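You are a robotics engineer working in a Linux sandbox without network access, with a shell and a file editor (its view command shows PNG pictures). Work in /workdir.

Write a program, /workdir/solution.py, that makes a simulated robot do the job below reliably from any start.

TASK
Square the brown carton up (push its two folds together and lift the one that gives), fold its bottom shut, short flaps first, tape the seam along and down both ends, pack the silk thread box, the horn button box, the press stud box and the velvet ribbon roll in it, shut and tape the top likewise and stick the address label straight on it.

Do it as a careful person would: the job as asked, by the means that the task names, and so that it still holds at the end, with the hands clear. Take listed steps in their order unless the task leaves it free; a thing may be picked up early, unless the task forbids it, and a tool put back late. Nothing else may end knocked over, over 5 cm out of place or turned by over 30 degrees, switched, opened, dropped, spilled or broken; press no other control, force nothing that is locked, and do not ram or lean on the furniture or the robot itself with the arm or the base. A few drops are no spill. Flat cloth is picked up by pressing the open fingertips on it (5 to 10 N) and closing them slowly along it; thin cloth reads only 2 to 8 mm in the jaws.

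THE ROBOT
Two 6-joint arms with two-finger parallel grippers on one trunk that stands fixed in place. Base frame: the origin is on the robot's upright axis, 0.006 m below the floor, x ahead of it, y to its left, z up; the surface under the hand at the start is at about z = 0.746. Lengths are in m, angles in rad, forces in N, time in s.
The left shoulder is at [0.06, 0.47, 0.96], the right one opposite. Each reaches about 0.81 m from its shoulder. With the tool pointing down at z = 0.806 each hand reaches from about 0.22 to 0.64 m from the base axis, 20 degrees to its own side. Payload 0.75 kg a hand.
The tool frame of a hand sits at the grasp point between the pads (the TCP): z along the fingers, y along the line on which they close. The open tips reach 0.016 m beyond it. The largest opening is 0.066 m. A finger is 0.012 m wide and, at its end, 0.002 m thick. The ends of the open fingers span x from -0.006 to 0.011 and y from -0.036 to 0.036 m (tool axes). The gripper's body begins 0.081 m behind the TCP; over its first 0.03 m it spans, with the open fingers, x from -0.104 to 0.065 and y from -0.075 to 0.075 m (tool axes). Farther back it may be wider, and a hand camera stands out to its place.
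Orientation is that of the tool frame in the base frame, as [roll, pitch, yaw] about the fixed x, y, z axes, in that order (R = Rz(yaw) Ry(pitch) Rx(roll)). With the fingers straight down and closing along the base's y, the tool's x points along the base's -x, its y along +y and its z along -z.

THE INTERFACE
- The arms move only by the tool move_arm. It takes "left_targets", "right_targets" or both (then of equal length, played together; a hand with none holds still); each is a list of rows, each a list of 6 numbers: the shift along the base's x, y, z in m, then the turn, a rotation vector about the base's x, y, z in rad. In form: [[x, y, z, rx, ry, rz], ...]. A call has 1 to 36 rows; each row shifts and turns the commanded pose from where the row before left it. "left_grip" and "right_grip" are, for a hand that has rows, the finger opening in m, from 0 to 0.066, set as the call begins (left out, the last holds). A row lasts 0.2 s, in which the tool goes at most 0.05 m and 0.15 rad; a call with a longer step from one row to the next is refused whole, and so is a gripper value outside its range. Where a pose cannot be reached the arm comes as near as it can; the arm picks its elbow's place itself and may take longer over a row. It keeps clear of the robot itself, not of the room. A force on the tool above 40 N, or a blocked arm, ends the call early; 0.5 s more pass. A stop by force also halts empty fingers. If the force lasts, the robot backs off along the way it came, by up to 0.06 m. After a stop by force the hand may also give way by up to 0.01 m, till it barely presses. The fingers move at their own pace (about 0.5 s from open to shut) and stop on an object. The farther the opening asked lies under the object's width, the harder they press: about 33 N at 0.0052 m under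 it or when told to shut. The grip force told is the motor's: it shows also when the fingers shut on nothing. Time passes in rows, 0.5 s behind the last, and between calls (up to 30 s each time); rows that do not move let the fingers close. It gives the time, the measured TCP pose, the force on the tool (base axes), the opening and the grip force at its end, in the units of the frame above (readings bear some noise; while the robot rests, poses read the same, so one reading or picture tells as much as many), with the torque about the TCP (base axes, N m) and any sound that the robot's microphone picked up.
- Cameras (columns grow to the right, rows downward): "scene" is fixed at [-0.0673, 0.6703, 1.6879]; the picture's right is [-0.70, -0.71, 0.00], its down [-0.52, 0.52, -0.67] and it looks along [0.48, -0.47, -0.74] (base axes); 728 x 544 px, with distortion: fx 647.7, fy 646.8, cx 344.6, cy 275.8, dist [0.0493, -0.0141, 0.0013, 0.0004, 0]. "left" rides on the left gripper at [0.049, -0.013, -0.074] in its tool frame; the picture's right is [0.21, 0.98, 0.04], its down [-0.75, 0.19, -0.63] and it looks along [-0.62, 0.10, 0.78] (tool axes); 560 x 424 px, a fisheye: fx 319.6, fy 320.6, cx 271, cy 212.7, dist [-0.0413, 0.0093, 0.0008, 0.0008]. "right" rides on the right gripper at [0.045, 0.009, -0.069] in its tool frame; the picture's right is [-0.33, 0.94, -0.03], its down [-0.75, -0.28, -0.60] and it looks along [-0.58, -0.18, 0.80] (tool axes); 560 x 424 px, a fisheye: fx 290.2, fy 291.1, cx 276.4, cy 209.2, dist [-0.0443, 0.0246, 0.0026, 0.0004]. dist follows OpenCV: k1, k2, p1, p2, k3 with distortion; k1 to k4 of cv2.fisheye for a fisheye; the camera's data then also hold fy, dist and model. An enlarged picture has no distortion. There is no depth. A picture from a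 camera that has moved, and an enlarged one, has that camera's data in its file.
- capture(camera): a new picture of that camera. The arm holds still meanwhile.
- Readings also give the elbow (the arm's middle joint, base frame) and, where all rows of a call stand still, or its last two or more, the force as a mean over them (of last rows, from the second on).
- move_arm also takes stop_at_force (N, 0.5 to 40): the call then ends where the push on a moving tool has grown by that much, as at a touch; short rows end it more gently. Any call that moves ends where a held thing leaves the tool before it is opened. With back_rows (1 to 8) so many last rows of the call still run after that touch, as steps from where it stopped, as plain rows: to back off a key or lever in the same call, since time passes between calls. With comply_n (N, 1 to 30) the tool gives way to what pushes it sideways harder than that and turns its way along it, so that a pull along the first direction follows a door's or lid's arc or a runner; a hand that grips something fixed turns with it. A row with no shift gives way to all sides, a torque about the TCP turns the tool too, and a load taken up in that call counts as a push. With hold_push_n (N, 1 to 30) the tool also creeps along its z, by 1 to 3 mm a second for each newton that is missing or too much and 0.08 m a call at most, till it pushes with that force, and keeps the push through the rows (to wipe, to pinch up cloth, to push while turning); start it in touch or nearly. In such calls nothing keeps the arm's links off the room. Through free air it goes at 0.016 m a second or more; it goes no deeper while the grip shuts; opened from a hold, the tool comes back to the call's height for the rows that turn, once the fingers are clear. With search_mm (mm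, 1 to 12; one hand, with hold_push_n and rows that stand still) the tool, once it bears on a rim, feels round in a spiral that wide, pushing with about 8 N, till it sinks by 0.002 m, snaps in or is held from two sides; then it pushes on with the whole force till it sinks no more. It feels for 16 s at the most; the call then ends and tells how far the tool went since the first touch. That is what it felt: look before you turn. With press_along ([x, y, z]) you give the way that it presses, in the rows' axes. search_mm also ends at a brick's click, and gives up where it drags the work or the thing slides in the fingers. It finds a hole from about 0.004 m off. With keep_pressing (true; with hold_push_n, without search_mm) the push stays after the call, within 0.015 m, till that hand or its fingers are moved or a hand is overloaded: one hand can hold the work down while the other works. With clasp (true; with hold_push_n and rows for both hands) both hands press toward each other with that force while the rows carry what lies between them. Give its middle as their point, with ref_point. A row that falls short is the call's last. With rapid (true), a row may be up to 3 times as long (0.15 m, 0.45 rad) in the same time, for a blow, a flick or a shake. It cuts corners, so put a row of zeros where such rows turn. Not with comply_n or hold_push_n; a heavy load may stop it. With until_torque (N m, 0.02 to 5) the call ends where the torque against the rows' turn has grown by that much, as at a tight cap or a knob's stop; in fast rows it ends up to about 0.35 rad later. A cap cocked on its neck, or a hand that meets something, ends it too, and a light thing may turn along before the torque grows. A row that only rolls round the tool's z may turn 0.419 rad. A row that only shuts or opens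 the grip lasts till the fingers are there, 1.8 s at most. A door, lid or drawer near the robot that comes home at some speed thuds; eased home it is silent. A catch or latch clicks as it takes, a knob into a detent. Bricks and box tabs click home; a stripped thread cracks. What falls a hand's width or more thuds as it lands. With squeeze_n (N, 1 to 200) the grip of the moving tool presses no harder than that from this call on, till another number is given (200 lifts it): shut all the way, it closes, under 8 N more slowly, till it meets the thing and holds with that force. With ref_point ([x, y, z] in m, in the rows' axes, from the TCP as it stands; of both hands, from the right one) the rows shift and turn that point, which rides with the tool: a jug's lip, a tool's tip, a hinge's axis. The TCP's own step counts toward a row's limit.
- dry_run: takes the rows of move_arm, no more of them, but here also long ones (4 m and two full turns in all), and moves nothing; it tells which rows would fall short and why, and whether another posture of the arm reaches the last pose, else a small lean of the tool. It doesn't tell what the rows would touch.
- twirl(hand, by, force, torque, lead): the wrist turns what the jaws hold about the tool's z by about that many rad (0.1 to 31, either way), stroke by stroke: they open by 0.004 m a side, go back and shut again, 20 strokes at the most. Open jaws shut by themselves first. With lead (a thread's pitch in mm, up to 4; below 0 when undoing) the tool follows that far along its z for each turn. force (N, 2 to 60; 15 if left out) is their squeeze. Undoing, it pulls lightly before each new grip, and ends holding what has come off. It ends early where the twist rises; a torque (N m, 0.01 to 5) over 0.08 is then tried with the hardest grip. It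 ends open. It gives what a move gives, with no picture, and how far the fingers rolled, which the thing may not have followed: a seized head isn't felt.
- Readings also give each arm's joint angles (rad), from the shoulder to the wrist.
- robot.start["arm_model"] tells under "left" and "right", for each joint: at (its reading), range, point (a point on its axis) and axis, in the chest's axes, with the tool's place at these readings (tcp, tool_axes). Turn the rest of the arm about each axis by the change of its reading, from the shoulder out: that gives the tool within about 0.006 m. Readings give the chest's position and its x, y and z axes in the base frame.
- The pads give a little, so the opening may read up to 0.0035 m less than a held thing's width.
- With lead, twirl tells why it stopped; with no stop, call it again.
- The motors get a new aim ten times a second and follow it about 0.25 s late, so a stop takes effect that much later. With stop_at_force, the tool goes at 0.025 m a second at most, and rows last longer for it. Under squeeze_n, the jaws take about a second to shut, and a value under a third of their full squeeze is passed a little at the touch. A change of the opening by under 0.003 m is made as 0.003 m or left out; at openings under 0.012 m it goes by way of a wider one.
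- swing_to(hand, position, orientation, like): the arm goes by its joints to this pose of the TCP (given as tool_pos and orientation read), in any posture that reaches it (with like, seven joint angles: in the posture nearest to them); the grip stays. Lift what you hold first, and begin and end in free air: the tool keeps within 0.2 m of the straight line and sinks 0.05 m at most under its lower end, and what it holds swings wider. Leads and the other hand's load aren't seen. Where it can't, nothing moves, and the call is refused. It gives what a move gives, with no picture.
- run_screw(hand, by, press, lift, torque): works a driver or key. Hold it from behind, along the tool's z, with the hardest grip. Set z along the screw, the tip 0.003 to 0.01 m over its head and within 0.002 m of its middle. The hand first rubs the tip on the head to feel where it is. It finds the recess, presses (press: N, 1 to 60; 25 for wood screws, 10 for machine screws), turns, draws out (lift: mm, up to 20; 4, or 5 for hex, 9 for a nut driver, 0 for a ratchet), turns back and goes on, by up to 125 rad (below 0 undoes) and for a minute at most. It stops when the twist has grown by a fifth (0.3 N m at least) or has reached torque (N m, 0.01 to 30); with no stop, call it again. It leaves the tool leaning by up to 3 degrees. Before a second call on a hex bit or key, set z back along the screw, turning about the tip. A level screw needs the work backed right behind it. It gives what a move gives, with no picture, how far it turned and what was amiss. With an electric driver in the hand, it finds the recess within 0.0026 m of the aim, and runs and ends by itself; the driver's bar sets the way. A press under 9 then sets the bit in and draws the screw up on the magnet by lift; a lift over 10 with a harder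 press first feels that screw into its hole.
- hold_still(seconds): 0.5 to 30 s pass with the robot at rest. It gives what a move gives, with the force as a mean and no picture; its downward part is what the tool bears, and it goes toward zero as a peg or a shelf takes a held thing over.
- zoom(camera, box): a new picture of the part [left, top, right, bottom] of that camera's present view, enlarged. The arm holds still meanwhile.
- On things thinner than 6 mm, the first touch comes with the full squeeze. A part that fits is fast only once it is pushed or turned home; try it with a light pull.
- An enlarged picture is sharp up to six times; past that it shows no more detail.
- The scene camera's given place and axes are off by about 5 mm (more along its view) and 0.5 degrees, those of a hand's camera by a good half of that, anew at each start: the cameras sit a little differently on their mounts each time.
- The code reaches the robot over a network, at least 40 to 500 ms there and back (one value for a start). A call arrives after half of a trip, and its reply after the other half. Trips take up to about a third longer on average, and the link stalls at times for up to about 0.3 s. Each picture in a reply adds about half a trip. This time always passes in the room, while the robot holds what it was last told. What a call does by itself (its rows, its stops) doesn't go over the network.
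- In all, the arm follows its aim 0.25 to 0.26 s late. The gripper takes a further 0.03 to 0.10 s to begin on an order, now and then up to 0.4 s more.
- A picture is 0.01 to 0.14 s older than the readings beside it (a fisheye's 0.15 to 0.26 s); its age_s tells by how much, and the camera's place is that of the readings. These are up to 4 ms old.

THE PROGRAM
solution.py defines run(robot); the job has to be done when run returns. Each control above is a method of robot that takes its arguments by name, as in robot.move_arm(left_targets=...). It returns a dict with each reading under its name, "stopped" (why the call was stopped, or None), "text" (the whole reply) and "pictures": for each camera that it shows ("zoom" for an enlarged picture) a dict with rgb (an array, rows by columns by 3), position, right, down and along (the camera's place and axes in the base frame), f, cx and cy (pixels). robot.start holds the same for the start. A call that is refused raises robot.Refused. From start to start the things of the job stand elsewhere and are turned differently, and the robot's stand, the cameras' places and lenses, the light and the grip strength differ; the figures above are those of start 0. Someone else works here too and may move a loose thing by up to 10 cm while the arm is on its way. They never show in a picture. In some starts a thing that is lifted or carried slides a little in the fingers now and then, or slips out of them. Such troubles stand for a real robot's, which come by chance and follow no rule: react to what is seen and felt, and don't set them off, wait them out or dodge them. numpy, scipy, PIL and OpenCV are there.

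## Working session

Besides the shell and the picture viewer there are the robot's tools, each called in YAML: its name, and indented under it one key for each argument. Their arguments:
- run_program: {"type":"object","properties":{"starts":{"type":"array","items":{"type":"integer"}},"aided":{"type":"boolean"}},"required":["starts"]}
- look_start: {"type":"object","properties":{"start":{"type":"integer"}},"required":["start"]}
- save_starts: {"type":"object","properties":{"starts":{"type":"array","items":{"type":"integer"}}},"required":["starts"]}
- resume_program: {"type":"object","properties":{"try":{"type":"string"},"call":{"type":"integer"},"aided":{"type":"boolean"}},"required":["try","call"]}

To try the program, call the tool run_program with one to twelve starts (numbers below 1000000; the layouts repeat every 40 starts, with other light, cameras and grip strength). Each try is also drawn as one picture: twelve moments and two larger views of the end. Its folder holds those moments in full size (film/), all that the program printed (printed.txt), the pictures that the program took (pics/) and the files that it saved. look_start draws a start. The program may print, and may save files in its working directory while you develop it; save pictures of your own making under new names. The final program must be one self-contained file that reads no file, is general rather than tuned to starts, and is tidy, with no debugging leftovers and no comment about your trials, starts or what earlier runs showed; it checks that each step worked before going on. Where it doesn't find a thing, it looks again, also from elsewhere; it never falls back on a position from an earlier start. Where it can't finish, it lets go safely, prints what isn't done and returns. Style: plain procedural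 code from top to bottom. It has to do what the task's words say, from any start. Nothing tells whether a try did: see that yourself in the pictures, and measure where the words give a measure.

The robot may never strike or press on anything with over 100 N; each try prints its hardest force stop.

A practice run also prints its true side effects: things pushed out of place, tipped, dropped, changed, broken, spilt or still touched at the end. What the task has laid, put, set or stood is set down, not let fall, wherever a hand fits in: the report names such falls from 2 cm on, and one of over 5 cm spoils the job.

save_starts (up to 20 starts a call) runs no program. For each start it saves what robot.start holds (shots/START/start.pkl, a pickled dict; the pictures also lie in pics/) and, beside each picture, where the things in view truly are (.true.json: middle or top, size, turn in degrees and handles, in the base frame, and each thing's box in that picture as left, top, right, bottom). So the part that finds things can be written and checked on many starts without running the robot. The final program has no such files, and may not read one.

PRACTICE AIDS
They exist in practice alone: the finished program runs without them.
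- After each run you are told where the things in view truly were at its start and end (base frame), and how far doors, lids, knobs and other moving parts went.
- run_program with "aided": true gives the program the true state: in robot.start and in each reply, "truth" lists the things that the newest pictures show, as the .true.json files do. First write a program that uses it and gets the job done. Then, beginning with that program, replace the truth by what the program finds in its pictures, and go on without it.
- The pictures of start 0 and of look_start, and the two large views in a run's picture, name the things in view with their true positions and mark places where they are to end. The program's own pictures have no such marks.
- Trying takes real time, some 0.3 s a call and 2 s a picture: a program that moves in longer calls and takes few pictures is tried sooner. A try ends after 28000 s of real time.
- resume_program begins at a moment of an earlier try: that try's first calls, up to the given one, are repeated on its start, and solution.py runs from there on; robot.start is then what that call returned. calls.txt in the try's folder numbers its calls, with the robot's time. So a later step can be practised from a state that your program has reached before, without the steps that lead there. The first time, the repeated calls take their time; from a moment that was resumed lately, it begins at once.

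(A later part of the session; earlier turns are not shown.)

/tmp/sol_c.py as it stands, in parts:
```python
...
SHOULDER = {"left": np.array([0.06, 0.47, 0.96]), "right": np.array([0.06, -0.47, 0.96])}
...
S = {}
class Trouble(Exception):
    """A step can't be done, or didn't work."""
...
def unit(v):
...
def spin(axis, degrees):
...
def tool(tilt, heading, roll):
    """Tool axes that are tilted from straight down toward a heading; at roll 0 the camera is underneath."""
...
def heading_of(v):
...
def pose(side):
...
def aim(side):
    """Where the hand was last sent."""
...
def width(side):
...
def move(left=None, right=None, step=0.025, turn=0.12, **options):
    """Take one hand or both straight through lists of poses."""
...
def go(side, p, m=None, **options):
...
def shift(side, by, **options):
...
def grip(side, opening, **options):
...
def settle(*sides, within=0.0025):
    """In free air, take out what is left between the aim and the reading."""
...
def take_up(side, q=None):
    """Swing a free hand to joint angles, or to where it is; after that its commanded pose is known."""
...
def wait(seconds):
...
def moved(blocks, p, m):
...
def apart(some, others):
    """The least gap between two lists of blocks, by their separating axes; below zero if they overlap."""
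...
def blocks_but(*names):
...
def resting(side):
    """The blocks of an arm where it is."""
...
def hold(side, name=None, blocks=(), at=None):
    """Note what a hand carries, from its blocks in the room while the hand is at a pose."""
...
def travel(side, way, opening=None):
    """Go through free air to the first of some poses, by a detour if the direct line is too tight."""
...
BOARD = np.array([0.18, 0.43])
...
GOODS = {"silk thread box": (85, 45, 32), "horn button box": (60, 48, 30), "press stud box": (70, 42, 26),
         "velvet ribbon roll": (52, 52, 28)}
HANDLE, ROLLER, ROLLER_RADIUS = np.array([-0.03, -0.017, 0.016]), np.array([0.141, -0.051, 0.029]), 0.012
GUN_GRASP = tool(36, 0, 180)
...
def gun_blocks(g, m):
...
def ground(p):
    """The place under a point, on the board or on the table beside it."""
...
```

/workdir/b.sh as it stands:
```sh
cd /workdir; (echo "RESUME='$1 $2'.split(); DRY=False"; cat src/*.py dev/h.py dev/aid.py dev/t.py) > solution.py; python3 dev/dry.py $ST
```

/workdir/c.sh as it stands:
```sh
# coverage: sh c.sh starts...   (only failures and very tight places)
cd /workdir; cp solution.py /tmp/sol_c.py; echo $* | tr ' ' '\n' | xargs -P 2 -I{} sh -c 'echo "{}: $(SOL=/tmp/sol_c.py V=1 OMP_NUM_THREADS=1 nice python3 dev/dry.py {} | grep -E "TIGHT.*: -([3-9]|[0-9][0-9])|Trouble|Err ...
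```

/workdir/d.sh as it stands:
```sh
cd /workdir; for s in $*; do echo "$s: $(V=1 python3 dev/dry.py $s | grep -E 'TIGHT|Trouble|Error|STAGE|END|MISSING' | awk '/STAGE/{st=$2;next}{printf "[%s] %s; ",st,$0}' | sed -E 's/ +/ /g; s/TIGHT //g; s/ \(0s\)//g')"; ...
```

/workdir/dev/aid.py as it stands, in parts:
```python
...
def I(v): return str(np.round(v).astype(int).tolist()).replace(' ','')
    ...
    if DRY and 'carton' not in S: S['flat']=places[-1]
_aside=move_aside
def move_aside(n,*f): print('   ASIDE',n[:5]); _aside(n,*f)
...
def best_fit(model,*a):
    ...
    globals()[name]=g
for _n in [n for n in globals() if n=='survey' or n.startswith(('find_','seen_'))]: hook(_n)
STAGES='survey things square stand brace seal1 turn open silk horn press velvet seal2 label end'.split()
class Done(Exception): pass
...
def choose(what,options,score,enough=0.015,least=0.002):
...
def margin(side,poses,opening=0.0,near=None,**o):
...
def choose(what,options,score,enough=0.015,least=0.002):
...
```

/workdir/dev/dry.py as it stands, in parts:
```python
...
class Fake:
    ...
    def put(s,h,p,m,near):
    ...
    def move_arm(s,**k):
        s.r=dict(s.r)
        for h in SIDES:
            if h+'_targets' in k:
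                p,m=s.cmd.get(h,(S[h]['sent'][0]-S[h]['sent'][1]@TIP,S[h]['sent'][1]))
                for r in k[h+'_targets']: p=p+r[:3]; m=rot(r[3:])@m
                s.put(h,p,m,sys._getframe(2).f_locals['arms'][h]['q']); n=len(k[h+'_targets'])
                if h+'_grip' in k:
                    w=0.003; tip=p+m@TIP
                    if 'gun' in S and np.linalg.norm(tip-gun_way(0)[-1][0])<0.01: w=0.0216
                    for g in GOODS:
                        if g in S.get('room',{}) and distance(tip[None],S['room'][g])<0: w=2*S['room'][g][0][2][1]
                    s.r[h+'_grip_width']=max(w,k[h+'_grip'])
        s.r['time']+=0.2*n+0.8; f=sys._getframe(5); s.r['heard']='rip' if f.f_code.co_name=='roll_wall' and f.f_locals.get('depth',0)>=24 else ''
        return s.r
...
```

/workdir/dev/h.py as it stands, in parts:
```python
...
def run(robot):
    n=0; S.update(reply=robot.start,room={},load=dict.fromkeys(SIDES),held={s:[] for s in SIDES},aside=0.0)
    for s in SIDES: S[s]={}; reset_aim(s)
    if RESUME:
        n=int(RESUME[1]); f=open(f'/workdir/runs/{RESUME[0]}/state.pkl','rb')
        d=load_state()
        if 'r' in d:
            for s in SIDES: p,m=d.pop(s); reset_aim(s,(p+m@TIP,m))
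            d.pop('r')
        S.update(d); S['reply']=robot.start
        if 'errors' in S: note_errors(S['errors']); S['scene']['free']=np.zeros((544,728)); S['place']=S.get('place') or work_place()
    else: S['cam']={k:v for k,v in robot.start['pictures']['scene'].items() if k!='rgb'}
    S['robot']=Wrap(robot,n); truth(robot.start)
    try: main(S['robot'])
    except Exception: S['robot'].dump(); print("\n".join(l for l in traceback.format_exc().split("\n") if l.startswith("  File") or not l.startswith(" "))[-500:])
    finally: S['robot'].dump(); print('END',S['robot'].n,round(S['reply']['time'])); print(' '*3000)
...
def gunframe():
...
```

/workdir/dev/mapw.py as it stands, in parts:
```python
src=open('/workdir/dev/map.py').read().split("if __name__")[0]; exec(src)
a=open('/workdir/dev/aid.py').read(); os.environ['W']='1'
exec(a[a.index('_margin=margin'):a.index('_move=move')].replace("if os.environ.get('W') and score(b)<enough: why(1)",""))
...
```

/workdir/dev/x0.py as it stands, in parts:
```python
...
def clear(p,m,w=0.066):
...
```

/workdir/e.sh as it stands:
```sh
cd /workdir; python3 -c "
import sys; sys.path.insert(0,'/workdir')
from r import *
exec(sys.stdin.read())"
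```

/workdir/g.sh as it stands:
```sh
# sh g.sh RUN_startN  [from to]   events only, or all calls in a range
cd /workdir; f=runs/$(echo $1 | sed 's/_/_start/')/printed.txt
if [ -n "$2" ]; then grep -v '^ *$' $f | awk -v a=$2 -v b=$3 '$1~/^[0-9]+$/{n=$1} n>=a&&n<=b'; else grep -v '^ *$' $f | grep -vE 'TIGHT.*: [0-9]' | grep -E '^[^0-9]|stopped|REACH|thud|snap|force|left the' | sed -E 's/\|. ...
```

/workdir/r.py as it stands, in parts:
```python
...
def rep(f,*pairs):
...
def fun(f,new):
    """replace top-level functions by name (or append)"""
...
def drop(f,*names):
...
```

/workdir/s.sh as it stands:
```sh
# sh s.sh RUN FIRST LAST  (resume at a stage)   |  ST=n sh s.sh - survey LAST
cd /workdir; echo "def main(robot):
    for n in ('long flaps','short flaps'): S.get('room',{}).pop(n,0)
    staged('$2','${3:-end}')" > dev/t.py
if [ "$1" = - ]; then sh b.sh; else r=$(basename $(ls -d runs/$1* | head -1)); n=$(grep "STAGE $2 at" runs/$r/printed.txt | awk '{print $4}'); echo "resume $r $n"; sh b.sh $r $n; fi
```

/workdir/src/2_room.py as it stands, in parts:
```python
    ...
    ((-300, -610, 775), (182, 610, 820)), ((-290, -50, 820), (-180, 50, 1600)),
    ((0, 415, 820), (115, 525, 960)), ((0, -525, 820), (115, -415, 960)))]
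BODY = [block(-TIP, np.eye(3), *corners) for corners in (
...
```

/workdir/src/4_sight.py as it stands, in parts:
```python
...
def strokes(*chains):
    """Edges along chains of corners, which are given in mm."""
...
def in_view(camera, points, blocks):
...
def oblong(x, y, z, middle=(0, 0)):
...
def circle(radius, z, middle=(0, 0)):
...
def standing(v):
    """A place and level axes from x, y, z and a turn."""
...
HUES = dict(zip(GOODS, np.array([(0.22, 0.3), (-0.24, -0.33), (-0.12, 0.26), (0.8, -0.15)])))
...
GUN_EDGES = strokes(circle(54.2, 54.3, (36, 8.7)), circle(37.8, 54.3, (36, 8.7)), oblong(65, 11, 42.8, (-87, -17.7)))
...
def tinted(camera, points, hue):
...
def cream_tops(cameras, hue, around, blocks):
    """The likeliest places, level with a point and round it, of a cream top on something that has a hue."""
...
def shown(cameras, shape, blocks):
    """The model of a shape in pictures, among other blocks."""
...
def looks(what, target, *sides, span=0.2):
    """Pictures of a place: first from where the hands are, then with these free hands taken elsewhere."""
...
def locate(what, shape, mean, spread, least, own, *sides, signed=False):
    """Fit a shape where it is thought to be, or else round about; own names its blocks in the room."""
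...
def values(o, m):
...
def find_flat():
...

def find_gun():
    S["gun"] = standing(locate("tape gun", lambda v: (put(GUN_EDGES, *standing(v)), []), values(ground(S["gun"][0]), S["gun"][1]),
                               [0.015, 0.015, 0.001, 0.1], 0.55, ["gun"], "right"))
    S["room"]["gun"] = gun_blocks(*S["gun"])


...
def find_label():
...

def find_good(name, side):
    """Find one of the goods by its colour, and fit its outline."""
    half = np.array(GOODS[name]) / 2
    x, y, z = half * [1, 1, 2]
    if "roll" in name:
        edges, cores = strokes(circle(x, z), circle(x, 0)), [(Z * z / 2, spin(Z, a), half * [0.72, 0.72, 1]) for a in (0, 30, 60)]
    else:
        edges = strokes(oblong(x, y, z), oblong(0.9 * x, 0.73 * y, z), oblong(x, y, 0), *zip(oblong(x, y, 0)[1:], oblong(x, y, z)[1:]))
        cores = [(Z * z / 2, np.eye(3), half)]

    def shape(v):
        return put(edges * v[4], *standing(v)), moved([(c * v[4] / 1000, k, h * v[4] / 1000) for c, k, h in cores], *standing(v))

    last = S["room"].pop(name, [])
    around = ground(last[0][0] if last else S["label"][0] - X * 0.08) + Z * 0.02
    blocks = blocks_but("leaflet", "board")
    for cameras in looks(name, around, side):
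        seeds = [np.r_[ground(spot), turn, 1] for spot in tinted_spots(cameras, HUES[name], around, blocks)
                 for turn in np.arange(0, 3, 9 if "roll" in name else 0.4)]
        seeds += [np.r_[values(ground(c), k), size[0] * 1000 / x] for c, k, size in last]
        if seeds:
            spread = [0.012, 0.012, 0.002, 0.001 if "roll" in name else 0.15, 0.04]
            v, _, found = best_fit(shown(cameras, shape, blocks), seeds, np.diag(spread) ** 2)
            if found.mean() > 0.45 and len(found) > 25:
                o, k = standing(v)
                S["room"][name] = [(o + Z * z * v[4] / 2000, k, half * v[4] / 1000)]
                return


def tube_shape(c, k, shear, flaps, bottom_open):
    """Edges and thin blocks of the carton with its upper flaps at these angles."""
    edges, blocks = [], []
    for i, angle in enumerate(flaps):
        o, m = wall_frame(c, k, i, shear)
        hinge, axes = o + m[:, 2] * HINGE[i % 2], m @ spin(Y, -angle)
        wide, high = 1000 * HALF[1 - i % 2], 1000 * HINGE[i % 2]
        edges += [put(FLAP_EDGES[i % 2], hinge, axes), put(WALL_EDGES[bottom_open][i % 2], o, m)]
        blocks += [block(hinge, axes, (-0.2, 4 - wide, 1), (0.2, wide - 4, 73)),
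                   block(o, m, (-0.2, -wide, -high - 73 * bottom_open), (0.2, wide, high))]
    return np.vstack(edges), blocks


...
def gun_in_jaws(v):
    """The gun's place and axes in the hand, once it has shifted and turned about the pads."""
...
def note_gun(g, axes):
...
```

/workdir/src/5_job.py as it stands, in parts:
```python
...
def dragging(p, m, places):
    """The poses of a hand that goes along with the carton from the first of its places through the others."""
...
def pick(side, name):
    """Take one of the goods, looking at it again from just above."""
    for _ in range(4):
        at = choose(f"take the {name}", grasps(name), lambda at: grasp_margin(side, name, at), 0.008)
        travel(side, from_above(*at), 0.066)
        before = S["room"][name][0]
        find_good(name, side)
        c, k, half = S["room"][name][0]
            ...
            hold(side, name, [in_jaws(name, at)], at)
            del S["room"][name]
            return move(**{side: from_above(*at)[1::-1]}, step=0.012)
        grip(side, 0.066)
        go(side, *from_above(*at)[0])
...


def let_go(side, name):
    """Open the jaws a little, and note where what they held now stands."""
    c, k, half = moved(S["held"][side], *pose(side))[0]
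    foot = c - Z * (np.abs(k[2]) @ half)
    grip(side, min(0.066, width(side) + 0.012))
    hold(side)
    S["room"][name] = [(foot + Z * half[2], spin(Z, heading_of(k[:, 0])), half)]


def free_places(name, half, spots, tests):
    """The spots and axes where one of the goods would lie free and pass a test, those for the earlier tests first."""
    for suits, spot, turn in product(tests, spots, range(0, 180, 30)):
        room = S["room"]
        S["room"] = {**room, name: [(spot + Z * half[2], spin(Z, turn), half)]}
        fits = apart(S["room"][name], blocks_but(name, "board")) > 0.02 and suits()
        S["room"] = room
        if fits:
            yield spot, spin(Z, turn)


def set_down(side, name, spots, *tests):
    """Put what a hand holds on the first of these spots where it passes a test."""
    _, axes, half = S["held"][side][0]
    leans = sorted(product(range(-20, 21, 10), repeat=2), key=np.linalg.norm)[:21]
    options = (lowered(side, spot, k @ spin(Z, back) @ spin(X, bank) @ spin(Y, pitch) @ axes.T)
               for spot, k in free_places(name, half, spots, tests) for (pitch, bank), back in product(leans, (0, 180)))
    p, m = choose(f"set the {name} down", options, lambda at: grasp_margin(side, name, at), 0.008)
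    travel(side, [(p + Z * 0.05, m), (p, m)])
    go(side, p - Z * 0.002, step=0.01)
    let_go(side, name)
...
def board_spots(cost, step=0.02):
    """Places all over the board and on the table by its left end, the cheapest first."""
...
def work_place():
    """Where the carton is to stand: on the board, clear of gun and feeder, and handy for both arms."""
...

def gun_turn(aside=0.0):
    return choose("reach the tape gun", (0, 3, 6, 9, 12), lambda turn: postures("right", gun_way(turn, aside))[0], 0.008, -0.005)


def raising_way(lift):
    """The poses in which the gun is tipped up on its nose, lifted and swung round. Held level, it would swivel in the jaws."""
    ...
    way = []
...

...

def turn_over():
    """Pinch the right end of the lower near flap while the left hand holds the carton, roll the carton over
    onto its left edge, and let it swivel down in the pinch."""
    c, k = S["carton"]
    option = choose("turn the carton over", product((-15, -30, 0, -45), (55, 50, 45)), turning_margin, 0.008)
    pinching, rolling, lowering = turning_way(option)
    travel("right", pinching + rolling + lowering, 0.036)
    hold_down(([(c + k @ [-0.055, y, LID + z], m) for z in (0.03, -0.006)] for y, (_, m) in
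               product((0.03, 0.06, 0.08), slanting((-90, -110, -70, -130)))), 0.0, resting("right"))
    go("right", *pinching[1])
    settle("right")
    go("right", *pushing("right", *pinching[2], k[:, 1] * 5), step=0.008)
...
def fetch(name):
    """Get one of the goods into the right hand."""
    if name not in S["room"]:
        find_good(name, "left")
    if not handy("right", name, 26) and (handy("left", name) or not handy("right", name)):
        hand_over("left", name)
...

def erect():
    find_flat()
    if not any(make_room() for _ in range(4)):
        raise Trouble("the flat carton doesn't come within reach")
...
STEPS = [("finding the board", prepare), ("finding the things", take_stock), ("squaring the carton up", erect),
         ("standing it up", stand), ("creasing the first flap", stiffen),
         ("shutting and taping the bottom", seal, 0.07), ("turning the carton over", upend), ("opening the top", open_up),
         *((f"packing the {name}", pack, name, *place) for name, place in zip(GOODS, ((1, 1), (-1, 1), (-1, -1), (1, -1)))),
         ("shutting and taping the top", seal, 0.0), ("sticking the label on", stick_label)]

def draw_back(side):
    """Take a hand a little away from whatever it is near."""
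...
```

```bash
cd /workdir && sh e.sh <<'EOF'
fun(V,'''
def find_good(name, side):
    """Find one of the goods by its cream top, fit its outline, and make sure by the colour of its sides."""
    half = np.array(GOODS[name]) / 2
    x, y, z = half * [1, 1, 2]
    if "roll" in name:
        edges, waist = strokes(circle(x, z), circle(x, 0)), strokes(circle(x, z / 2))
        cores = [(Z * z / 2, spin(Z, a), half * [0.72, 0.72, 1]) for a in (0, 30, 60)]
    else:
        edges = strokes(oblong(x, y, z), oblong(0.9 * x, 0.73 * y, z), oblong(x, y, 0), *zip(oblong(x, y, 0)[1:], oblong(x, y, z)[1:]))
        waist, cores = strokes(oblong(x, y, z / 2)), [(Z * z / 2, np.eye(3), half)]

    def shape(v):
        return put(edges * v[4], *standing(v)), moved([(c * v[4] / 1000, k, h * v[4] / 1000) for c, k, h in cores], *standing(v))

    def has_hue(v):
        points = put(waist[:, 0] * v[4], *standing(v))
        seen = np.concatenate([tinted(camera, points[None], HUES[name])[0, in_view(camera, points, blocks + shape(v)[1])] for camera in cameras])
        return seen.sum() > 1 + 0.2 * len(seen)

    last = [c for c, _, _ in S["room"].pop(name, [])]
    around = ground(last[0] if last else S["label"][0] - X * 0.08) + Z * z / 1000
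    blocks = blocks_but("leaflet", "board")
    cov = np.diag([0.01, 0.01, 0.002, 0.001 if "roll" in name else 0.15, 0.04]) ** 2
    for cameras in looks(name, around, side):
        for spot in [*cream_tops(cameras, HUES[name], around, blocks), *last]:
            seeds = [np.r_[ground(spot), turn, 1] for turn in np.arange(0, 3, 9 if "roll" in name else 0.4)]
            v, _, found = best_fit(shown(cameras, shape, blocks), seeds, cov)
            if found.mean() > 0.57 and len(found) > 30 and has_hue(v):
                o, k = standing(v)
                S["room"][name] = [(o + Z * z * v[4] / 2000, k, half * v[4] / 1000)]
                return
''')
before(V,'tube_shape','''
def find_goods():
    """Find those of the goods whose places aren't known."""
    for name in GOODS:
        if name not in S["room"] and name not in S["packed"]:
            find_good(name, "left")
''')
rep(R,'''    ((0, 415, 820), (115, 525, 960)), ((0, -525, 820), (115, -415, 960)))]''','''    ((0, 415, 820), (115, 525, 960)), ((0, -525, 820), (115, -415, 960)),
    ((0, 415, 820), (148, 525, 885)), ((0, -525, 820), (148, -415, 885)))]''')
drop(J,'gun_turn')
fun(J,'''
def gun_way(gun, turn):
    """The poses in which the right hand comes down on the gun's handle. They keep the wrist from going straight."""
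    g, k = gun
    return [(g + k @ HANDLE + Z * up, k @ spin(Z, turn) @ spin(X, turn / 2 + bank) @ GUN_GRASP)
            for up, bank in ((0.11, 8), (0.08, 8), (0.05, 6), (0.025, 3), (0, 0))]


def raising_way(at, lift):
    """The poses in which the gun is tipped up on its nose, lifted and swung round. Held level, it would swivel in the jaws."""
    (g, k), (p, m) = S["gun"], at
    nose = g + k @ (ROLLER * [1, 1, 0] + X * ROLLER_RADIUS)
    handy = SHOULDER["right"] + unit((p - SHOULDER["right"]) * [1, 1, 0]) * 0.37
    way = []
    for part in np.linspace(0, 1, 7)[1:]:
        tip = spin(k[:, 1], 45 * part)
        way.append((np.r_[(p + (handy - p) * part)[:2], (nose + tip @ (p - nose))[2] + 0.01], spin(Z, 24 * part) @ tip @ m))
    p, m = way[-1]
    return way + [(p + Z * lift, spin(Z, turn) @ m) for turn in np.linspace(0, 130, 7)]


def take_gun():
    """Take the tape gun by its handle, after dragging it to where the hand has room for that."""
    for _ in range(4):
        if best_gun_way(S["gun"])[0] < 0.002:
            drag_gun(gun_place(*S["gun"]))
        travel("right", best_gun_way(S["gun"])[1], 0.05)
        if gun_stayed() and best_gun_way(S["gun"])[0] > -0.001:
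            break
    else:
        raise Trouble("the tape gun doesn't come within reach")
    way = best_gun_way(S["gun"])[1]
    move(right=way[1:3])
    settle("right")
    move(right=way[3:], step=0.008)
    grip_handle()
    note_gun(*gun_in_jaws(np.zeros(6)))
    move(right=choose("raise the tape gun", (raising_way(way[-1], lift) for lift in (0.05, 0.1, 0.15, 0.2)),
                      lambda raising: margin("right", raising[6:], 0.022, beside=resting("left"))), step=0.012)


def put_gun_back(aside):
    """Lay the gun down about this far to the right of its first place."""
    g, k = S["home"]
    place = gun_place(g - k[:, 1] * aside, k)
    way = best_gun_way(place)[1]
    travel("right", way)
    move(right=way[1:4])
    settle("right")
    move(right=way[4:], step=0.006)
    grip("right", 0.05)
    hold("right")
    note_lying_gun(*place)
    move(right=way[3::-1])
''')
before(J,'raising_way','''
def best_gun_way(gun):
    """The room that the bare hand has on its best way to the gun at a place, and that way."""
    held, S["held"]["right"] = S["held"]["right"], []
    ways = [(min(0.008, margin("right", way, 0.05, touch=("board",), skip=("gun",))), way)
            for way in (gun_way(gun, turn) for turn in (0, 3, 6, 9, 12))]
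    S["held"]["right"] = held
    return max(ways, key=lambda both: both[0])


def gun_place(g, k):
    """The nearest place to this one where the gun lies free, and can be taken and laid down."""
    shifts = sorted(product(np.arange(-0.03, 0.1, 0.015), np.arange(-0.075, 0.05, 0.015), (0, 0.01, 0.02)), key=np.linalg.norm)
    o, b = S["board"]
    places = ((g + k @ [x, y, 0], k @ spin(Z, 800 * turn)) for x, y, turn in shifts)
    return choose("lay the tape gun down", (place for place in places if np.all(np.abs((place[0] - o) @ b)[:2] < BOARD - 0.02)),
                  lambda place: min(best_gun_way(place)[0], apart(gun_blocks(*place), blocks_but("board", "gun"))), 0.008)


def gun_stayed():
    """Look at the gun, and tell whether it lies where it was thought to."""
    before = S["gun"][0]
    find_gun()
    return np.linalg.norm(S["gun"][0] - before) < 0.015


def grip_handle():
    if not 0.017 < grip("right", 0.0, squeeze_n=200) < 0.027:
        raise Trouble("the tape gun's handle was missed")


def drag_gun(goal):
    """Take the gun's handle from above, and drag the gun to another place."""
    def ways():
        g, k = S["gun"]
        for tilt, roll in product((0, -12, 12, -24), (180, 0)):
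            first, last = dragging(g + k @ (HANDLE + [-0.025, 0, 0.004]), k @ tool(tilt, 0, roll), [S["gun"], goal])
            yield [(first[0] + Z * 0.09, first[1]), first, last, (last[0] + Z * 0.09, last[1])]

    def best_way():
        return choose("drag the tape gun", ways(), lambda way: margin("right", way, 0.05, touch=("board",), skip=("gun",)))

    for _ in range(3):
        travel("right", best_way(), 0.05)
        if gun_stayed():
            break
    way = best_way()
    go("right", *way[0])
    settle("right")
    go("right", *way[1], step=0.012)
    grip_handle()
    go("right", *way[2], step=0.008, turn=0.04)
    grip("right", 0.05)
    note_lying_gun(*goal)
    go("right", *way[3])
    find_gun()
''')
fun(V,'''
def find_gun():
    note_lying_gun(*standing(locate("tape gun", lambda v: (put(GUN_EDGES, *standing(v)), []), values(ground(S["gun"][0]), S["gun"][1]),
                                    [0.015, 0.015, 0.001, 0.1], 0.55, ["gun"], "right")))
''')
before(T,'ground','''
def note_lying_gun(g, m):
    S["gun"], S["room"]["gun"] = (g, m), gun_blocks(g, m)
''')
fun(J,'''
def let_go(side, name):
    """Open the jaws a little, and note that what they held now stands under them."""
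    c, k, half = moved(S["held"][side], *pose(side))[0]
    hold(side)
    S["room"][name] = [(ground(c) + Z * half[2], spin(Z, heading_of(k[:, 0])), half)]
    grip(side, min(0.066, width(side) + 0.012))


def free_hand(side):
    """Put down what a hand holds, and take it clear."""
    wait(1)
    load = S["load"][side]
    if load in ("gun", *GOODS) and width(side) > 0.012:
        draw_back(side)
        if load == "gun":
            return put_gun_back(0.0)
        return set_down(side, load, board_spots(lambda p: np.linalg.norm(p - aim(side)[0])), lambda: True)
    if load in GOODS:
        let_go(side, load)
    elif load == "gun":
        note_lying_gun(*S["gun"])
    elif load == "carton" and width(side) > 0.0008:
        shift(side, -Z * 0.04, step=0.006)
    hold(side)
    grip(side, min(0.066, width(side) + 0.016))
    draw_back(side)
    take_up(side)
''')
rep(J,'''    find_gun()
    find_label()
    for name in GOODS:
        find_good(name, "left")
    S["place"] = work_place()''','''    find_gun()
    find_label()
    find_goods()
    S["home"], S["place"] = S["gun"], work_place()''','''def erect():
    find_flat()''','''def erect():
    find_flat()
    find_goods()''','''    if name not in S["room"]:
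        find_good(name, "left")
''','''    find_goods()
''','''    del S["room"][name]
    move(right=poses[3::-1]''','''    del S["room"][name]
    S["packed"].append(name)
    move(right=poses[3::-1]''','aside=0.0)\n    note_errors','packed=[])\n    note_errors',
'''("sticking the label on", stick_label)]''','''("putting the tape gun in its place", tidy_gun),
         ("sticking the label on", stick_label)]''','''    turn_over()


STEPS''','''    turn_over()


def tidy_gun():
    if np.linalg.norm(S["gun"][0] - S["home"][0]) > 0.03:
        drag_gun(S["home"])
    if np.linalg.norm(S["gun"][0] - S["home"][0]) > 0.03:
        raise Trouble("the tape gun is out of its place")


STEPS''')
rep('dev/h.py','aside=0.0)','packed=[])',"S['place']=S.get('place') or work_place()","S['place']=S.get('place') or 'gun' in S and work_place(); 'gun' in S and S.setdefault('home',(S['gun'][0]+S['gun'][1][:,1]*S.get('aside',0),S['gun'][1]))")
rep('dev/aid.py','seal2 label end','seal2 tidy label end',"n.startswith(('find_','seen_'))","n.startswith(('find_','seen_')) and n!='find_goods'","_aside=move_aside","""_drag=drag_gun
def drag_gun(g): print('   DRAG gun',I((g[0]-S['gun'][0])*1000),round(heading_of(S['gun'][1].T@g[1][:,0]))); _drag(g)
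def dry_find_gun(): note_lying_gun(*(S['gun'] if 'home' in S else gunframe()))
_aside=move_aside""")
rep('dev/dry.py',"np.linalg.norm(tip-gun_way(0)[-1][0])<0.01","np.linalg.norm(tip-gun_way(S['gun'],0)[-1][0])<0.03")
EOF
sed -i "s/TIGHT|Trouble|Error|STAGE|END|MISSING/TIGHT|DRAG|Trouble|Error|STAGE|END|MISSING/" d.sh; sed -i 's/|Trouble|Error|STAGE|LAYOUT/|Trouble|Error|STAGE|LAYOUT|DRAG/' c.sh
ST=12 sh s.sh - survey end; sh d.sh 12 13; python3 - <<'EOF'
import json,glob
for s in range(20):
    T={}
    for f in glob.glob(f'/workdir/shots/{s}/pics/*.true.json'):
        t=json.load(open(f)); T.update({x['name']:x for x in (t if isinstance(t,list) else t['things'])})
    print(s,[(n[:4],t['tilt'],round(t['size'][2]*1000)) for n,t in T.items() if ('box' in n or 'roll' in n) and (t['tilt'] or t['size'][2]>0.036)],end='; ')
EOF
```

```text
END 398 1088
12: [square] reach the left fold: 9; [seal1] push the left flap: 8 (1s); [seal1] push the right flap: 15 (1s); [seal1] DRAG gun [15,-30,0] 16; [silk] pack the silk thread box: 7; [horn] pack the horn button box: 4; [press] pack the press stud box: 6; [velvet] set the velvet ribbon roll down: 9 (3s); [velvet] pack the velvet ribbon roll: 2; [seal2] push the left flap: 12 (1s); [tidy] DRAG gun [-15,30,0] -16; [end] END 398 1088; 
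13: [seal1] push the left flap: 7 (1s); [seal1] push the right flap: 15 (1s); [open] open the long flaps: 4 (1s); [silk] pack the silk thread box: 7; [horn] pack the horn button box: 5; [press] pack the press stud box: 6; [velvet] pack the velvet ribbon roll: 3; [seal2] push the left flap: 12 (2s); [seal2] hold the carton down: 14; [label] stick the label on: 14; [end] END 382 1079; 
0 []; 1 []; 2 []; 3 []; 4 []; 5 []; 6 []; 7 []; 8 []; 9 []; 10 []; 11 []; 12 []; 13 []; 14 []; 15 []; 16 []; 17 []; 18 []; 19 []; 
```

```bash
cd /workdir && (sh c.sh $(seq 0 19) $(seq 100 139) > /tmp/cov.txt 2>&1 &) ; sleep 2
```

```text
(no output)
```

run_program:
  starts: [12,13,3,0]
  aided: true

```text
start 12: the program ran to its end; ended at 1645 s after 778 calls; force stops 0; side effects: none; picture: runs/096_start12/film.png
truly, at the start (base frame, m): brown carton middle [0.421, -0.134, 0.763], turned -100.0 degrees; silk thread box middle [0.321, 0.074, 0.777], turned 40.0 degrees; brown carton inside top [0.377, -0.126, 0.84], turned -100.0 degrees; horn button box middle [0.391, 0.228, 0.776], turned 178.0 degrees; press stud box middle [0.424, 0.124, 0.774], turned -109.0 degrees; velvet ribbon roll middle [0.396, 0.045, 0.776], turned 115.0 degrees; address label middle [0.534, 0.075, 0.836], turned -100.0 degrees; brown carton left bottom flap middle [0.342, -0.089, 0.769], turned to 0.0 degrees (shut 90.0, open 0.0); brown carton front bottom flap middle [0.333, -0.118, 0.763], turned to 0.0 degrees (shut 90.0, open 0.0); brown carton left wall middle [0.426, -0.104, 0.769], turned to 2.0 degrees (shut 90.0, open 0.0); brown carton back bottom flap middle [0.307, -0.266, 0.772], turned to 0.0 degrees (shut 90.0, open 0.0); black project board middle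 [0.403, -0.207, 0.755], turned -100.0 degrees; brown carton back wall middle [0.395, -0.281, 0.772], turned to 178.0 degrees (shut 90.0, open 0.0); brown carton left top flap middle [0.51, -0.119, 0.769], turned to 0.0 degrees (shut 90.0, open 0.0); brown carton front top flap middle [0.508, -0.149, 0.763], turned to 0.0 degrees (shut 90.0, open 0.0); brown carton back top flap middle [0.482, -0.297, 0.772], turned to 0.0 degrees (shut 90.0, open 0.0)
truly, at the end (base frame, m): brown carton middle [0.453, -0.104, 0.814], turned -52.0 degrees; press stud box middle [0.391, -0.211, 0.781], turned -46.0 degrees; address label middle [0.534, 0.075, 0.836], turned -100.0 degrees; brown carton left top flap middle [0.35, -0.098, 0.862], turned to 87.4 degrees (shut 90.0, open 0.0); brown carton left wall middle [0.326, -0.068, 0.814], turned to 90.2 degrees (shut 90.0, open 0.0); red tape gun middle [0.382, -0.511, 0.79], turned -79.0 degrees; brown carton front top flap middle [0.429, -0.123, 0.888], turned to 52.3 degrees (shut 90.0, open 0.0); brown carton back top flap middle [0.356, -0.18, 0.887], turned to 53.1 degrees (shut 90.0, open 0.0); brown carton back wall middle [0.332, -0.199, 0.814], turned to 89.8 degrees (shut 90.0, open 0.0); brown carton front bottom flap middle [0.423, -0.128, 0.763], turned to 90.0 degrees (shut 90.0, open 0.0); brown carton back bottom flap middle [0.362, -0.175, 0.763], turned to 90.0 degrees (shut 90.0, open 0.0); brown carton right top flap middle [0.435, -0.205, 0.862], turned to 87.3 degrees (shut 90.0, open 0.0); black project board middle [0.403, -0.207, 0.755], turned -100.0 degrees; brown carton right bottom flap middle [0.435, -0.205, 0.767], turned to 89.7 degrees (shut 90.0, open 0.0); brown carton right wall middle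 [0.459, -0.235, 0.814], turned to 90.2 degrees (shut 90.0, open 0.0); label feeder middle [0.56, 0.07, 0.799], turned -100.0 degrees
truly, parts that move: brown carton left bottom flap turns from 90 (shut) to 0 (open) degrees: 0 at the start, 0 to 140.5 on the way, 89.7 at the end; brown carton front bottom flap turns from 90 (shut) to 0 (open) degrees: 0 at the start, -3 to 90.3 on the way, 90 at the end; brown carton left wall turns from 90 (shut) to 0 (open) degrees: 2 at the start, 2 to 135 on the way, 90.2 at the end; brown carton back bottom flap turns from 90 (shut) to 0 (open) degrees: 0 at the start, -2.6 to 90.3 on the way, 90 at the end; brown carton back wall turns from 90 (shut) to 0 (open) degrees: 178 at the start, 45 to 178 on the way, 89.8 at the end; brown carton left top flap turns from 90 (shut) to 0 (open) degrees: 0 at the start, -48.4 to 141.1 on the way, 87.4 at the end; brown carton front top flap turns from 90 (shut) to 0 (open) degrees: 0 at the start, -47.5 to 90.3 on the way, 52.3 at the end; brown carton back top flap turns from 90 (shut) to 0 (open) degrees: 0 at the start, -64 to 90.3 on the way, 53.1 at the end

start 13: the program ran to its end; ended at 1750 s after 824 calls; force stops 0; side effects: swap label is still touched; picture: runs/096_start13/film.png
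truly, at the start (base frame, m): brown carton middle [0.415, -0.335, 0.761], turned -105.0 degrees; silk thread box middle [0.339, -0.075, 0.774], turned -119.0 degrees; brown carton inside top [0.372, -0.323, 0.838], turned -105.0 degrees; horn button box middle [0.375, 0.029, 0.773], turned -15.0 degrees; press stud box middle [0.444, -0.028, 0.771], turned -82.0 degrees; velvet ribbon roll middle [0.395, -0.15, 0.772], turned -38.0 degrees; address label middle [0.548, -0.138, 0.834], turned -105.0 degrees; brown carton back wall middle [0.375, -0.479, 0.77], turned to 178.0 degrees (shut 90.0, open 0.0); black project board middle [0.39, -0.405, 0.753], turned -105.0 degrees; brown carton back bottom flap middle [0.29, -0.455, 0.77], turned to 0.0 degrees (shut 90.0, open 0.0); brown carton left wall middle [0.423, -0.306, 0.767], turned to 2.0 degrees (shut 90.0, open 0.0); brown carton back top flap middle [0.461, -0.503, 0.77], turned to 0.0 degrees (shut 90.0, open 0.0); brown carton front bottom flap middle [0.33, -0.311, 0.761], turned to 0.0 degrees (shut 90.0, open 0.0); brown carton left bottom flap middle [0.341, -0.283, 0.767], turned to 0.0 degrees (shut 90.0, open 0.0); brown carton front top flap middle [0.501, -0.358, 0.761], turned to 0.0 degrees (shut 90.0, open 0.0); brown carton left top flap middle [0.505, -0.328, 0.767], turned to 0.0 degrees (shut 90.0, open 0.0)
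truly, at the end (base frame, m): brown carton middle [0.398, -0.18, 0.812], turned -43.0 degrees; address label middle [0.507, 0.091, 1.011], turned 114.0 degrees; brown carton back top flap middle [0.317, -0.262, 0.862], turned to 90.2 degrees (shut 90.0, open 0.0); brown carton back wall middle [0.291, -0.29, 0.811], turned to 89.0 degrees (shut 90.0, open 0.0); brown carton left top flap middle [0.293, -0.189, 0.858], turned to 89.9 degrees (shut 90.0, open 0.0); brown carton right top flap middle [0.395, -0.281, 0.858], turned to 89.9 degrees (shut 90.0, open 0.0); brown carton front top flap middle [0.372, -0.207, 0.862], turned to 90.2 degrees (shut 90.0, open 0.0); label feeder middle [0.573, -0.145, 0.797], turned -106.0 degrees; brown carton left wall middle [0.266, -0.162, 0.812], turned to 91.0 degrees (shut 90.0, open 0.0); brown carton right wall middle [0.422, -0.308, 0.811], turned to 91.0 degrees (shut 90.0, open 0.0); black project board middle [0.391, -0.406, 0.753], turned -106.0 degrees
truly, parts that move: brown carton back wall turns from 90 (shut) to 0 (open) degrees: 178 at the start, 45 to 178 on the way, 89 at the end; brown carton back bottom flap turns from 90 (shut) to 0 (open) degrees: 0 at the start, -1.7 to 90.3 on the way, 90 at the end; brown carton left wall turns from 90 (shut) to 0 (open) degrees: 2 at the start, 2 to 135 on the way, 91 at the end; brown carton back top flap turns from 90 (shut) to 0 (open) degrees: 0 at the start, -57.3 to 90.3 on the way, 90.2 at the end; brown carton front bottom flap turns from 90 (shut) to 0 (open) degrees: 0 at the start, -1.5 to 90.3 on the way, 90 at the end; brown carton left bottom flap turns from 90 (shut) to 0 (open) degrees: 0 at the start, 0 to 143.6 on the way, 89.7 at the end; brown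 carton front top flap turns from 90 (shut) to 0 (open) degrees: 0 at the start, -62.8 to 90.3 on the way, 90.2 at the end; brown carton left top flap turns from 90 (shut) to 0 (open) degrees: 0 at the start, -49.7 to 143.1 on the way, 89.9 at the end

start 3: the program ran to its end; ended at 545 s after 284 calls; force stops 0; side effects: none; picture: runs/096_start3/film.png
truly, at the start (base frame, m): brown carton middle [0.525, -0.159, 0.76], turned -88.0 degrees; silk thread box middle [0.387, 0.015, 0.774], turned -145.0 degrees; brown carton inside top [0.48, -0.16, 0.837], turned -88.0 degrees; horn button box middle [0.391, 0.123, 0.773], turned 69.0 degrees; press stud box middle [0.481, 0.133, 0.771], turned -160.0 degrees; velvet ribbon roll middle [0.485, 0.036, 0.772], turned -160.0 degrees; address label middle [0.591, 0.069, 0.834], turned -88.0 degrees; brown carton left bottom flap middle [0.439, -0.132, 0.767], turned to 0.0 degrees (shut 90.0, open 0.0); brown carton front bottom flap middle [0.436, -0.162, 0.76], turned to 0.0 degrees (shut 90.0, open 0.0); brown carton back bottom flap middle [0.441, -0.312, 0.769], turned to 0.0 degrees (shut 90.0, open 0.0); brown carton left wall middle [0.524, -0.129, 0.767], turned to 2.0 degrees (shut 90.0, open 0.0); black project board middle [0.522, -0.234, 0.752], turned -88.0 degrees; brown carton back wall middle [0.53, -0.309, 0.769], turned to 178.0 degrees (shut 90.0, open 0.0); brown carton left top flap middle [0.608, -0.125, 0.767], turned to 0.0 degrees (shut 90.0, open 0.0); brown carton front top flap middle [0.613, -0.155, 0.76], turned to 0.0 degrees (shut 90.0, open 0.0); brown carton back top flap middle [0.619, -0.305, 0.769], turned to 0.0 degrees (shut 90.0, open 0.0)
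truly, at the end (base frame, m): brown carton middle [0.555, 0.057, 0.76], turned -100.0 degrees; silk thread box middle [0.362, 0.254, 0.762], turned 180.0 degrees; brown carton inside top [0.511, 0.064, 0.837], turned -100.0 degrees; horn button box middle [0.365, 0.04, 0.773], turned 0.0 degrees; press stud box middle [0.503, 0.194, 0.771], turned 172.0 degrees; velvet ribbon roll middle [0.455, 0.255, 0.76], turned -160.0 degrees; address label middle [0.652, 0.209, 0.834], turned -102.0 degrees; brown carton back bottom flap middle [0.441, -0.075, 0.769], turned to 0.5 degrees (shut 90.0, open 0.0); brown carton back wall middle [0.528, -0.091, 0.769], turned to 178.0 degrees (shut 90.0, open 0.0); black project board middle [0.523, -0.234, 0.752], turned -88.0 degrees; brown carton front bottom flap middle [0.468, 0.072, 0.76], turned to -0.0 degrees (shut 90.0, open 0.0); brown carton left bottom flap middle [0.477, 0.101, 0.767], turned to 0.3 degrees (shut 90.0, open 0.0); brown carton back top flap middle [0.616, -0.107, 0.769], turned to 0.5 degrees (shut 90.0, open 0.0); brown carton left wall middle [0.56, 0.086, 0.767], turned to 2.0 degrees (shut 90.0, open 0.0)
truly, parts that move: brown carton left bottom flap turns from 90 (shut) to 0 (open) degrees: 0 at the start, 0 to 0.3 on the way, 0.3 at the end; brown carton front bottom flap turns from 90 (shut) to 0 (open) degrees: 0 at the start, 0 to 0 on the way, -0 at the end; brown carton back bottom flap turns from 90 (shut) to 0 (open) degrees: 0 at the start, 0 to 0.5 on the way, 0.5 at the end; brown carton left wall turns from 90 (shut) to 0 (open) degrees: 2 at the start, 2 to 2 on the way, 2 at the end; brown carton back wall turns from 90 (shut) to 0 (open) degrees: 178 at the start, 178 to 178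 on the way, 178 at the end; brown carton left top flap turns from 90 (shut) to 0 (open) degrees: 0 at the start, 0 to 0.5 on the way, 0.5 at the end; brown carton front top flap turns from 90 (shut) to 0 (open) degrees: 0 at the start, -0.1 to 0 on the way, -0.1 at the end; brown carton back top flap turns from 90 (shut) to 0 (open) degrees: 0 at the start, 0 to 0.5 on the way, 0.5 at the end

start 0: the program ran to its end; ended at 1316 s after 519 calls; force stops 1, the hardest at 46 N; side effects: swap carton front bottom is still touched; picture: runs/096_start0/film.png
truly, at the start (base frame, m): brown carton middle [0.551, -0.187, 0.76], turned -87.0 degrees; silk thread box middle [0.355, -0.164, 0.775], turned 58.0 degrees; brown carton inside top [0.507, -0.189, 0.836], turned -87.0 degrees; horn button box middle [0.329, 0.082, 0.774], turned -88.0 degrees; press stud box middle [0.527, 0.143, 0.772], turned -30.0 degrees; velvet ribbon roll middle [0.408, -0.018, 0.772], turned 62.0 degrees; address label middle [0.551, 0.016, 0.833], turned -90.0 degrees; brown carton back bottom flap middle [0.472, -0.342, 0.769], turned to 0.0 degrees (shut 90.0, open 0.0); black project board middle [0.469, -0.283, 0.752], turned -90.0 degrees; brown carton front bottom flap middle [0.462, -0.192, 0.76], turned to 0.0 degrees (shut 90.0, open 0.0); brown carton back wall middle [0.56, -0.336, 0.769], turned to 178.0 degrees (shut 90.0, open 0.0); brown carton left bottom flap middle [0.464, -0.162, 0.766], turned to 0.0 degrees (shut 90.0, open 0.0); brown carton left wall middle [0.549, -0.156, 0.766], turned to 2.0 degrees (shut 90.0, open 0.0); brown carton back top flap middle [0.649, -0.331, 0.769], turned to 0.0 degrees (shut 90.0, open 0.0); red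 tape gun middle [0.476, -0.604, 0.787], turned 10.0 degrees; brown carton front top flap middle [0.64, -0.181, 0.76], turned to 0.0 degrees (shut 90.0, open 0.0)
truly, at the end (base frame, m): brown carton middle [0.317, 0.133, 1.098], turned -5.0 degrees; silk thread box middle [0.326, 0.209, 0.763], turned 0.0 degrees; brown carton inside top [0.326, 0.222, 1.099], turned -5.0 degrees; horn button box middle [0.33, 0.082, 0.774], turned -88.0 degrees; press stud box middle [0.527, 0.143, 0.772], turned -30.0 degrees; velvet ribbon roll middle [0.445, 0.03, 0.772], turned 121.0 degrees; address label middle [0.551, 0.016, 0.833], turned -90.0 degrees; brown carton front bottom flap middle [0.343, 0.189, 1.113], turned to 89.6 degrees (shut 90.0, open 0.0); brown carton left bottom flap middle [0.289, 0.227, 1.157], turned to 89.7 degrees (shut 90.0, open 0.0); brown carton back bottom flap middle [0.318, 0.26, 1.092], turned to 89.6 degrees (shut 90.0, open 0.0); brown carton left wall middle [0.232, 0.208, 1.165], turned to 90.3 degrees (shut 90.0, open 0.0); brown carton back wall middle [0.267, 0.273, 1.057], turned to 89.7 degrees (shut 90.0, open 0.0); brown carton front top flap middle [0.249, 0.096, 1.054], turned to -0.2 degrees (shut 90.0, open 0.0); brown carton left top flap middle [0.167, 0.173, 1.123], turned to 0.2 degrees (shut 90.0, open 0.0); brown carton back top flap middle [0.199, 0.236, 1.013], turned to -0.0 degrees (shut 90.0, open 0.0); brown carton right top flap middle [0.287, 0.162, 0.947], turned to 0.2 degrees (shut 90.0, open 0.0)
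truly, parts that move: brown carton back bottom flap turns from 90 (shut) to 0 (open) degrees: 0 at the start, -1.8 to 90.3 on the way, 89.6 at the end; brown carton front bottom flap turns from 90 (shut) to 0 (open) degrees: 0 at the start, -3.2 to 90.3 on the way, 89.6 at the end; brown carton back wall turns from 90 (shut) to 0 (open) degrees: 178 at the start, 45 to 178 on the way, 89.7 at the end; brown carton left bottom flap turns from 90 (shut) to 0 (open) degrees: 0 at the start, 0 to 141 on the way, 89.7 at the end; brown carton left wall turns from 90 (shut) to 0 (open) degrees: 2 at the start, 2 to 135 on the way, 90.3 at the end; brown carton back top flap turns from 90 (shut) to 0 (open) degrees: 0 at the start, -0.9 to 2.8 on the way, -0 at the end; brown carton front top flap turns from 90 (shut) to 0 (open) degrees: 0 at the start, -2.3 to 4.7 on the way, -0.2 at the end; brown carton left top flap turns from 90 (shut) to 0 (open) degrees: 0 at the start, 0 to 0.2 on the way, 0.2 at the end
```

```bash
cd /workdir; for s in 12 13; do echo "=== $s"; C=200 sh g.sh 096_$s | grep -vE '^ (good|label|board|y) ' | awk '/STAGE seal1/{p=1} p' | cut -c1-150; done
```

```text
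=== 12
STAGE seal1 at 188
 carton q0.63/1009 [1,-2] 3 at [12,-11] -1 sh -5 fl 0 29 -1 1 
 carton q0.60/950 [0,-3] 4 at [17,-11] 0 sh -3 fl -3 50(54) -0 54 
 carton q0.56/612 [1,-1] 2 at [21,-8] 1 sh 1 fl 88 90 89 89 
 DRAG gun [15,-30,0] 16
 gun q0.66/134 [-3,-1,-1] 0 
 gun q0.72/150 [-3,-1,-1] -1 
 gun q0.74/188 [-2,-1,-1] 0 
 roller q0.48/125 [-2,-1,0] [2,-3,1] slip [0,-2,-1] 
308 R[516 -299 1167] e[1 0 -9] F[-8 0 -10] g22.3 heard: snap 
 carton q0.48/959 [0,-1] 2 at [22,-6] 2 sh 1 fl 82(90) -42(90) 71(90) 83(90) 
 tape - - - 59 56 57 57 57 56 55 54 53 52 52 51 48 47 
 tape 15 12 13 60 55 56 59 56 57 56 54 54 52 52 50 49 49 
STAGE turn at 333
 carton q0.49/955 [0,-2] 2 at [23,-6] 2 sh 1 fl 77(90) -42(90) 71(90) 87 
Trouble: a flap was missed
 carton q0.45/866 [1,-3] 4 at [-4,66] 4 sh 1 fl 78(90) 91 93 84(90) 
 SLIDE [16,-64,0] -4
 carton q0.47/926 [0,-2] 2 at [0,-2] -1 sh 1 fl 77(90) 90 102(90) 84(90) 
STAGE open at 389
 carton q0.60/1058 [0,-2] 2 at [0,-9] -2 sh 0 fl -2 -0 -3 16 
 carton q0.61/1098 [1,-2] 3 at [0,-10] -1 sh 0 fl -25 -0 -38 16 
 carton q0.62/1119 [0,-2] 3 at [-1,-7] -1 sh 0 fl -27 -26 -38 -32 
STAGE silk at 424
 carton q0.61/1118 [0,-2] 3 at [-1,-7] -1 sh 0 fl -27 -26 -38 -31 
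STAGE horn at 443
 carton q0.61/1120 [0,-2] 2 at [-1,-6] -1 sh 0 fl -27 -27 -38 -31 
STAGE press at 477
 carton q0.59/1118 [1,-2] 2 at [-1,-6] -1 sh 0 fl -24 -26 -38 -32 
STAGE velvet at 512
 carton q0.60/1127 [1,-2] 2 at [-1,-6] -1 sh 0 fl -27 -26 -38 -32 
STAGE seal2 at 547
 carton q0.59/1122 [1,-2] 2 at [-1,-6] -1 sh 0 fl -27 -26 -38 -31 
 carton q0.62/1042 [1,-2] 2 at [-13,10] 2 sh 0 fl -27 59 -38 63 
 carton q0.68/600 [1,-1] 2 at [-1,18] 3 sh 0 fl 89 92 90 91 
 gun q0.77/328 [-2,-1,-1] 0 
Trouble: stopped in row 5 (right hand): the held thing left the tool; the commanded pose is now the measured one
610 R[464 -534 962] e[0 0 0] F[0 0 0] stopped in row 5 (right hand): the held thing left the tool; the commanded pose is now the measured one 
 carton q0.62/808 [0,-2] 3 at [-1,17] 3 sh 0 fl 49 92(87) 53 91(87) 
 carton q0.69/589 [0,-2] 3 at [0,22] 3 sh 0 fl 89 92 91 91 
 gun q0.56/221 [-67,-36,0] 157 
 gun q0.62/239 [-67,-37,-1] 157 
Trouble: the tape gun's handle was missed
 carton q0.63/838 [1,-2] 4 at [0,21] 3 sh 0 fl 54 91(87) 53 91(87) 
 carton q0.69/588 [1,-2] 2 at [0,25] 2 sh 0 fl 87(90) 92 91 91 
 gun q0.60/228 [-46,-56,-1] 136 
 gun q0.65/222 [-43,-61,-1] 145 
Trouble: the tape gun's handle was missed
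 carton q0.64/831 [0,-2] 3 at [0,24] 3 sh 0 fl 54 91(87) 53 91(87) 
 carton q0.68/616 [1,-2] 2 at [0,26] 2 sh 0 fl 89 92 91 92 
 gun q0.59/219 [-23,-68,-1] 136 
 gun q0.68/218 [-18,-71,-1] 145 
Trouble: the tape gun's handle was missed
GAVE UP seal2
END 778 1645
=== 13
STAGE seal1 at 215
 carton q0.57/1080 [-1,-1] 2 at [15,-10] 1 sh 0 fl 0 29 1 0 
 carton q0.56/1039 [0,-1] 2 at [16,-4] 5 sh -2 fl -2 60 -1 55 
 carton q0.50/749 [0,-1] 1 at [25,-2] 6 sh 2 fl 87 94(90) 90 84(90) 
 gun q0.80/227 [0,-2,-2] 0 
 roller q0.45/130 [2,0,0] [-2,-1,1] slip [0,1,0] 
315 R[484 -338 1169] e[-3 -1 -5] F[-8 1 -10] g22.2 heard: snap 
 carton q0.52/976 [-1,-1] 2 at [27,-1] 7 sh 1 fl 77(90) 89 76(90) 84(90) 
 tape - - - 61 62 60 62 62 60 60 60 59 58 58 59 46 44 
 tape 32 33 32 62 62 60 63 59 60 58 57 56 55 56 57 48 46 
STAGE turn at 341
 carton q0.53/975 [-1,-1] 2 at [27,-1] 7 sh 1 fl 77(90) 89 76(90) 84(90) 
STAGE open at 365
 carton q0.57/1126 [0,-2] 2 at [1,-8] -3 sh -1 fl 1 -1 0 14 
 carton q0.58/1151 [-1,0] 1 at [1,-7] -3 sh -1 fl -34 2 -34 14 
 carton q0.58/1163 [0,-1] 1 at [-1,-4] -3 sh -1 fl -35 -25 -34 -34 
STAGE silk at 401
 carton q0.58/1159 [0,-1] 1 at [-1,-4] -3 sh -1 fl -34 -25 -34 -34 
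 ASIDE press
STAGE horn at 453
 carton q0.57/1160 [0,-1] 2 at [-1,-4] -3 sh -1 fl -34 -25 -34 -34 
STAGE press at 475
 carton q0.57/1158 [0,-1] 2 at [-1,-4] -3 sh -1 fl -35 -25 -34 -34 
STAGE velvet at 533
 carton q0.58/1127 [0,-1] 2 at [-1,-4] -3 sh -1 fl -33 -25 -34 -34 
STAGE seal2 at 573
 carton q0.57/1125 [0,-1] 2 at [-1,-4] -3 sh -1 fl -33 -25 -34 -34 
 carton q0.60/1051 [0,-1] 2 at [1,-6] -3 sh -1 fl -33 57 -34 61 
 carton q0.61/683 [-1,-2] 2 at [-4,-11] -1 sh -1 fl 88 91 89 91 
 gun q0.77/230 [-1,-1,-2] 0 
 roller q0.45/135 [-2,0,0] [2,-2,0] slip [0,2,-1] 
660 R[194 -54 917] e[-5 3 1] 2d F[-3 5 -1] g22.0 heard: rip, snap, rip 
665 R[442 -363 1097] e[-2 -2 -4] F[-7 1 -8] g22.0 heard: snap 
 carton q0.59/845 [-1,-1] 2 at [6,4] 7 sh -1 fl 74(90) 90 84(90) 90 
 tape - - - 50 50 48 59 60 60 59 59 59 58 57 56 44 45 
 tape 38 36 23 50 49 48 57 55 56 55 54 55 56 57 57 42 44 
STAGE tidy at 692
STAGE label at 692
 carton q0.59/850 [0,-2] 3 at [6,4] 7 sh -1 fl 74(90) 91 86(90) 90 
Trouble: it found no way there; nothing moved
 carton q0.52/844 [0,-2] 3 at [7,4] 7 sh -1 fl 74(90) 91 85(90) 90 
Trouble: the address label can't be found
 carton q0.59/849 [0,-2] 3 at [7,4] 7 sh -1 fl 74(90) 90 86(90) 90 
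Trouble: the address label can't be found
 carton q0.50/860 [0,-2] 3 at [6,4] 8 sh -1 fl 74(90) 91 75(90) 90 
Trouble: the address label can't be found
GAVE UP label
END 824 1750
```

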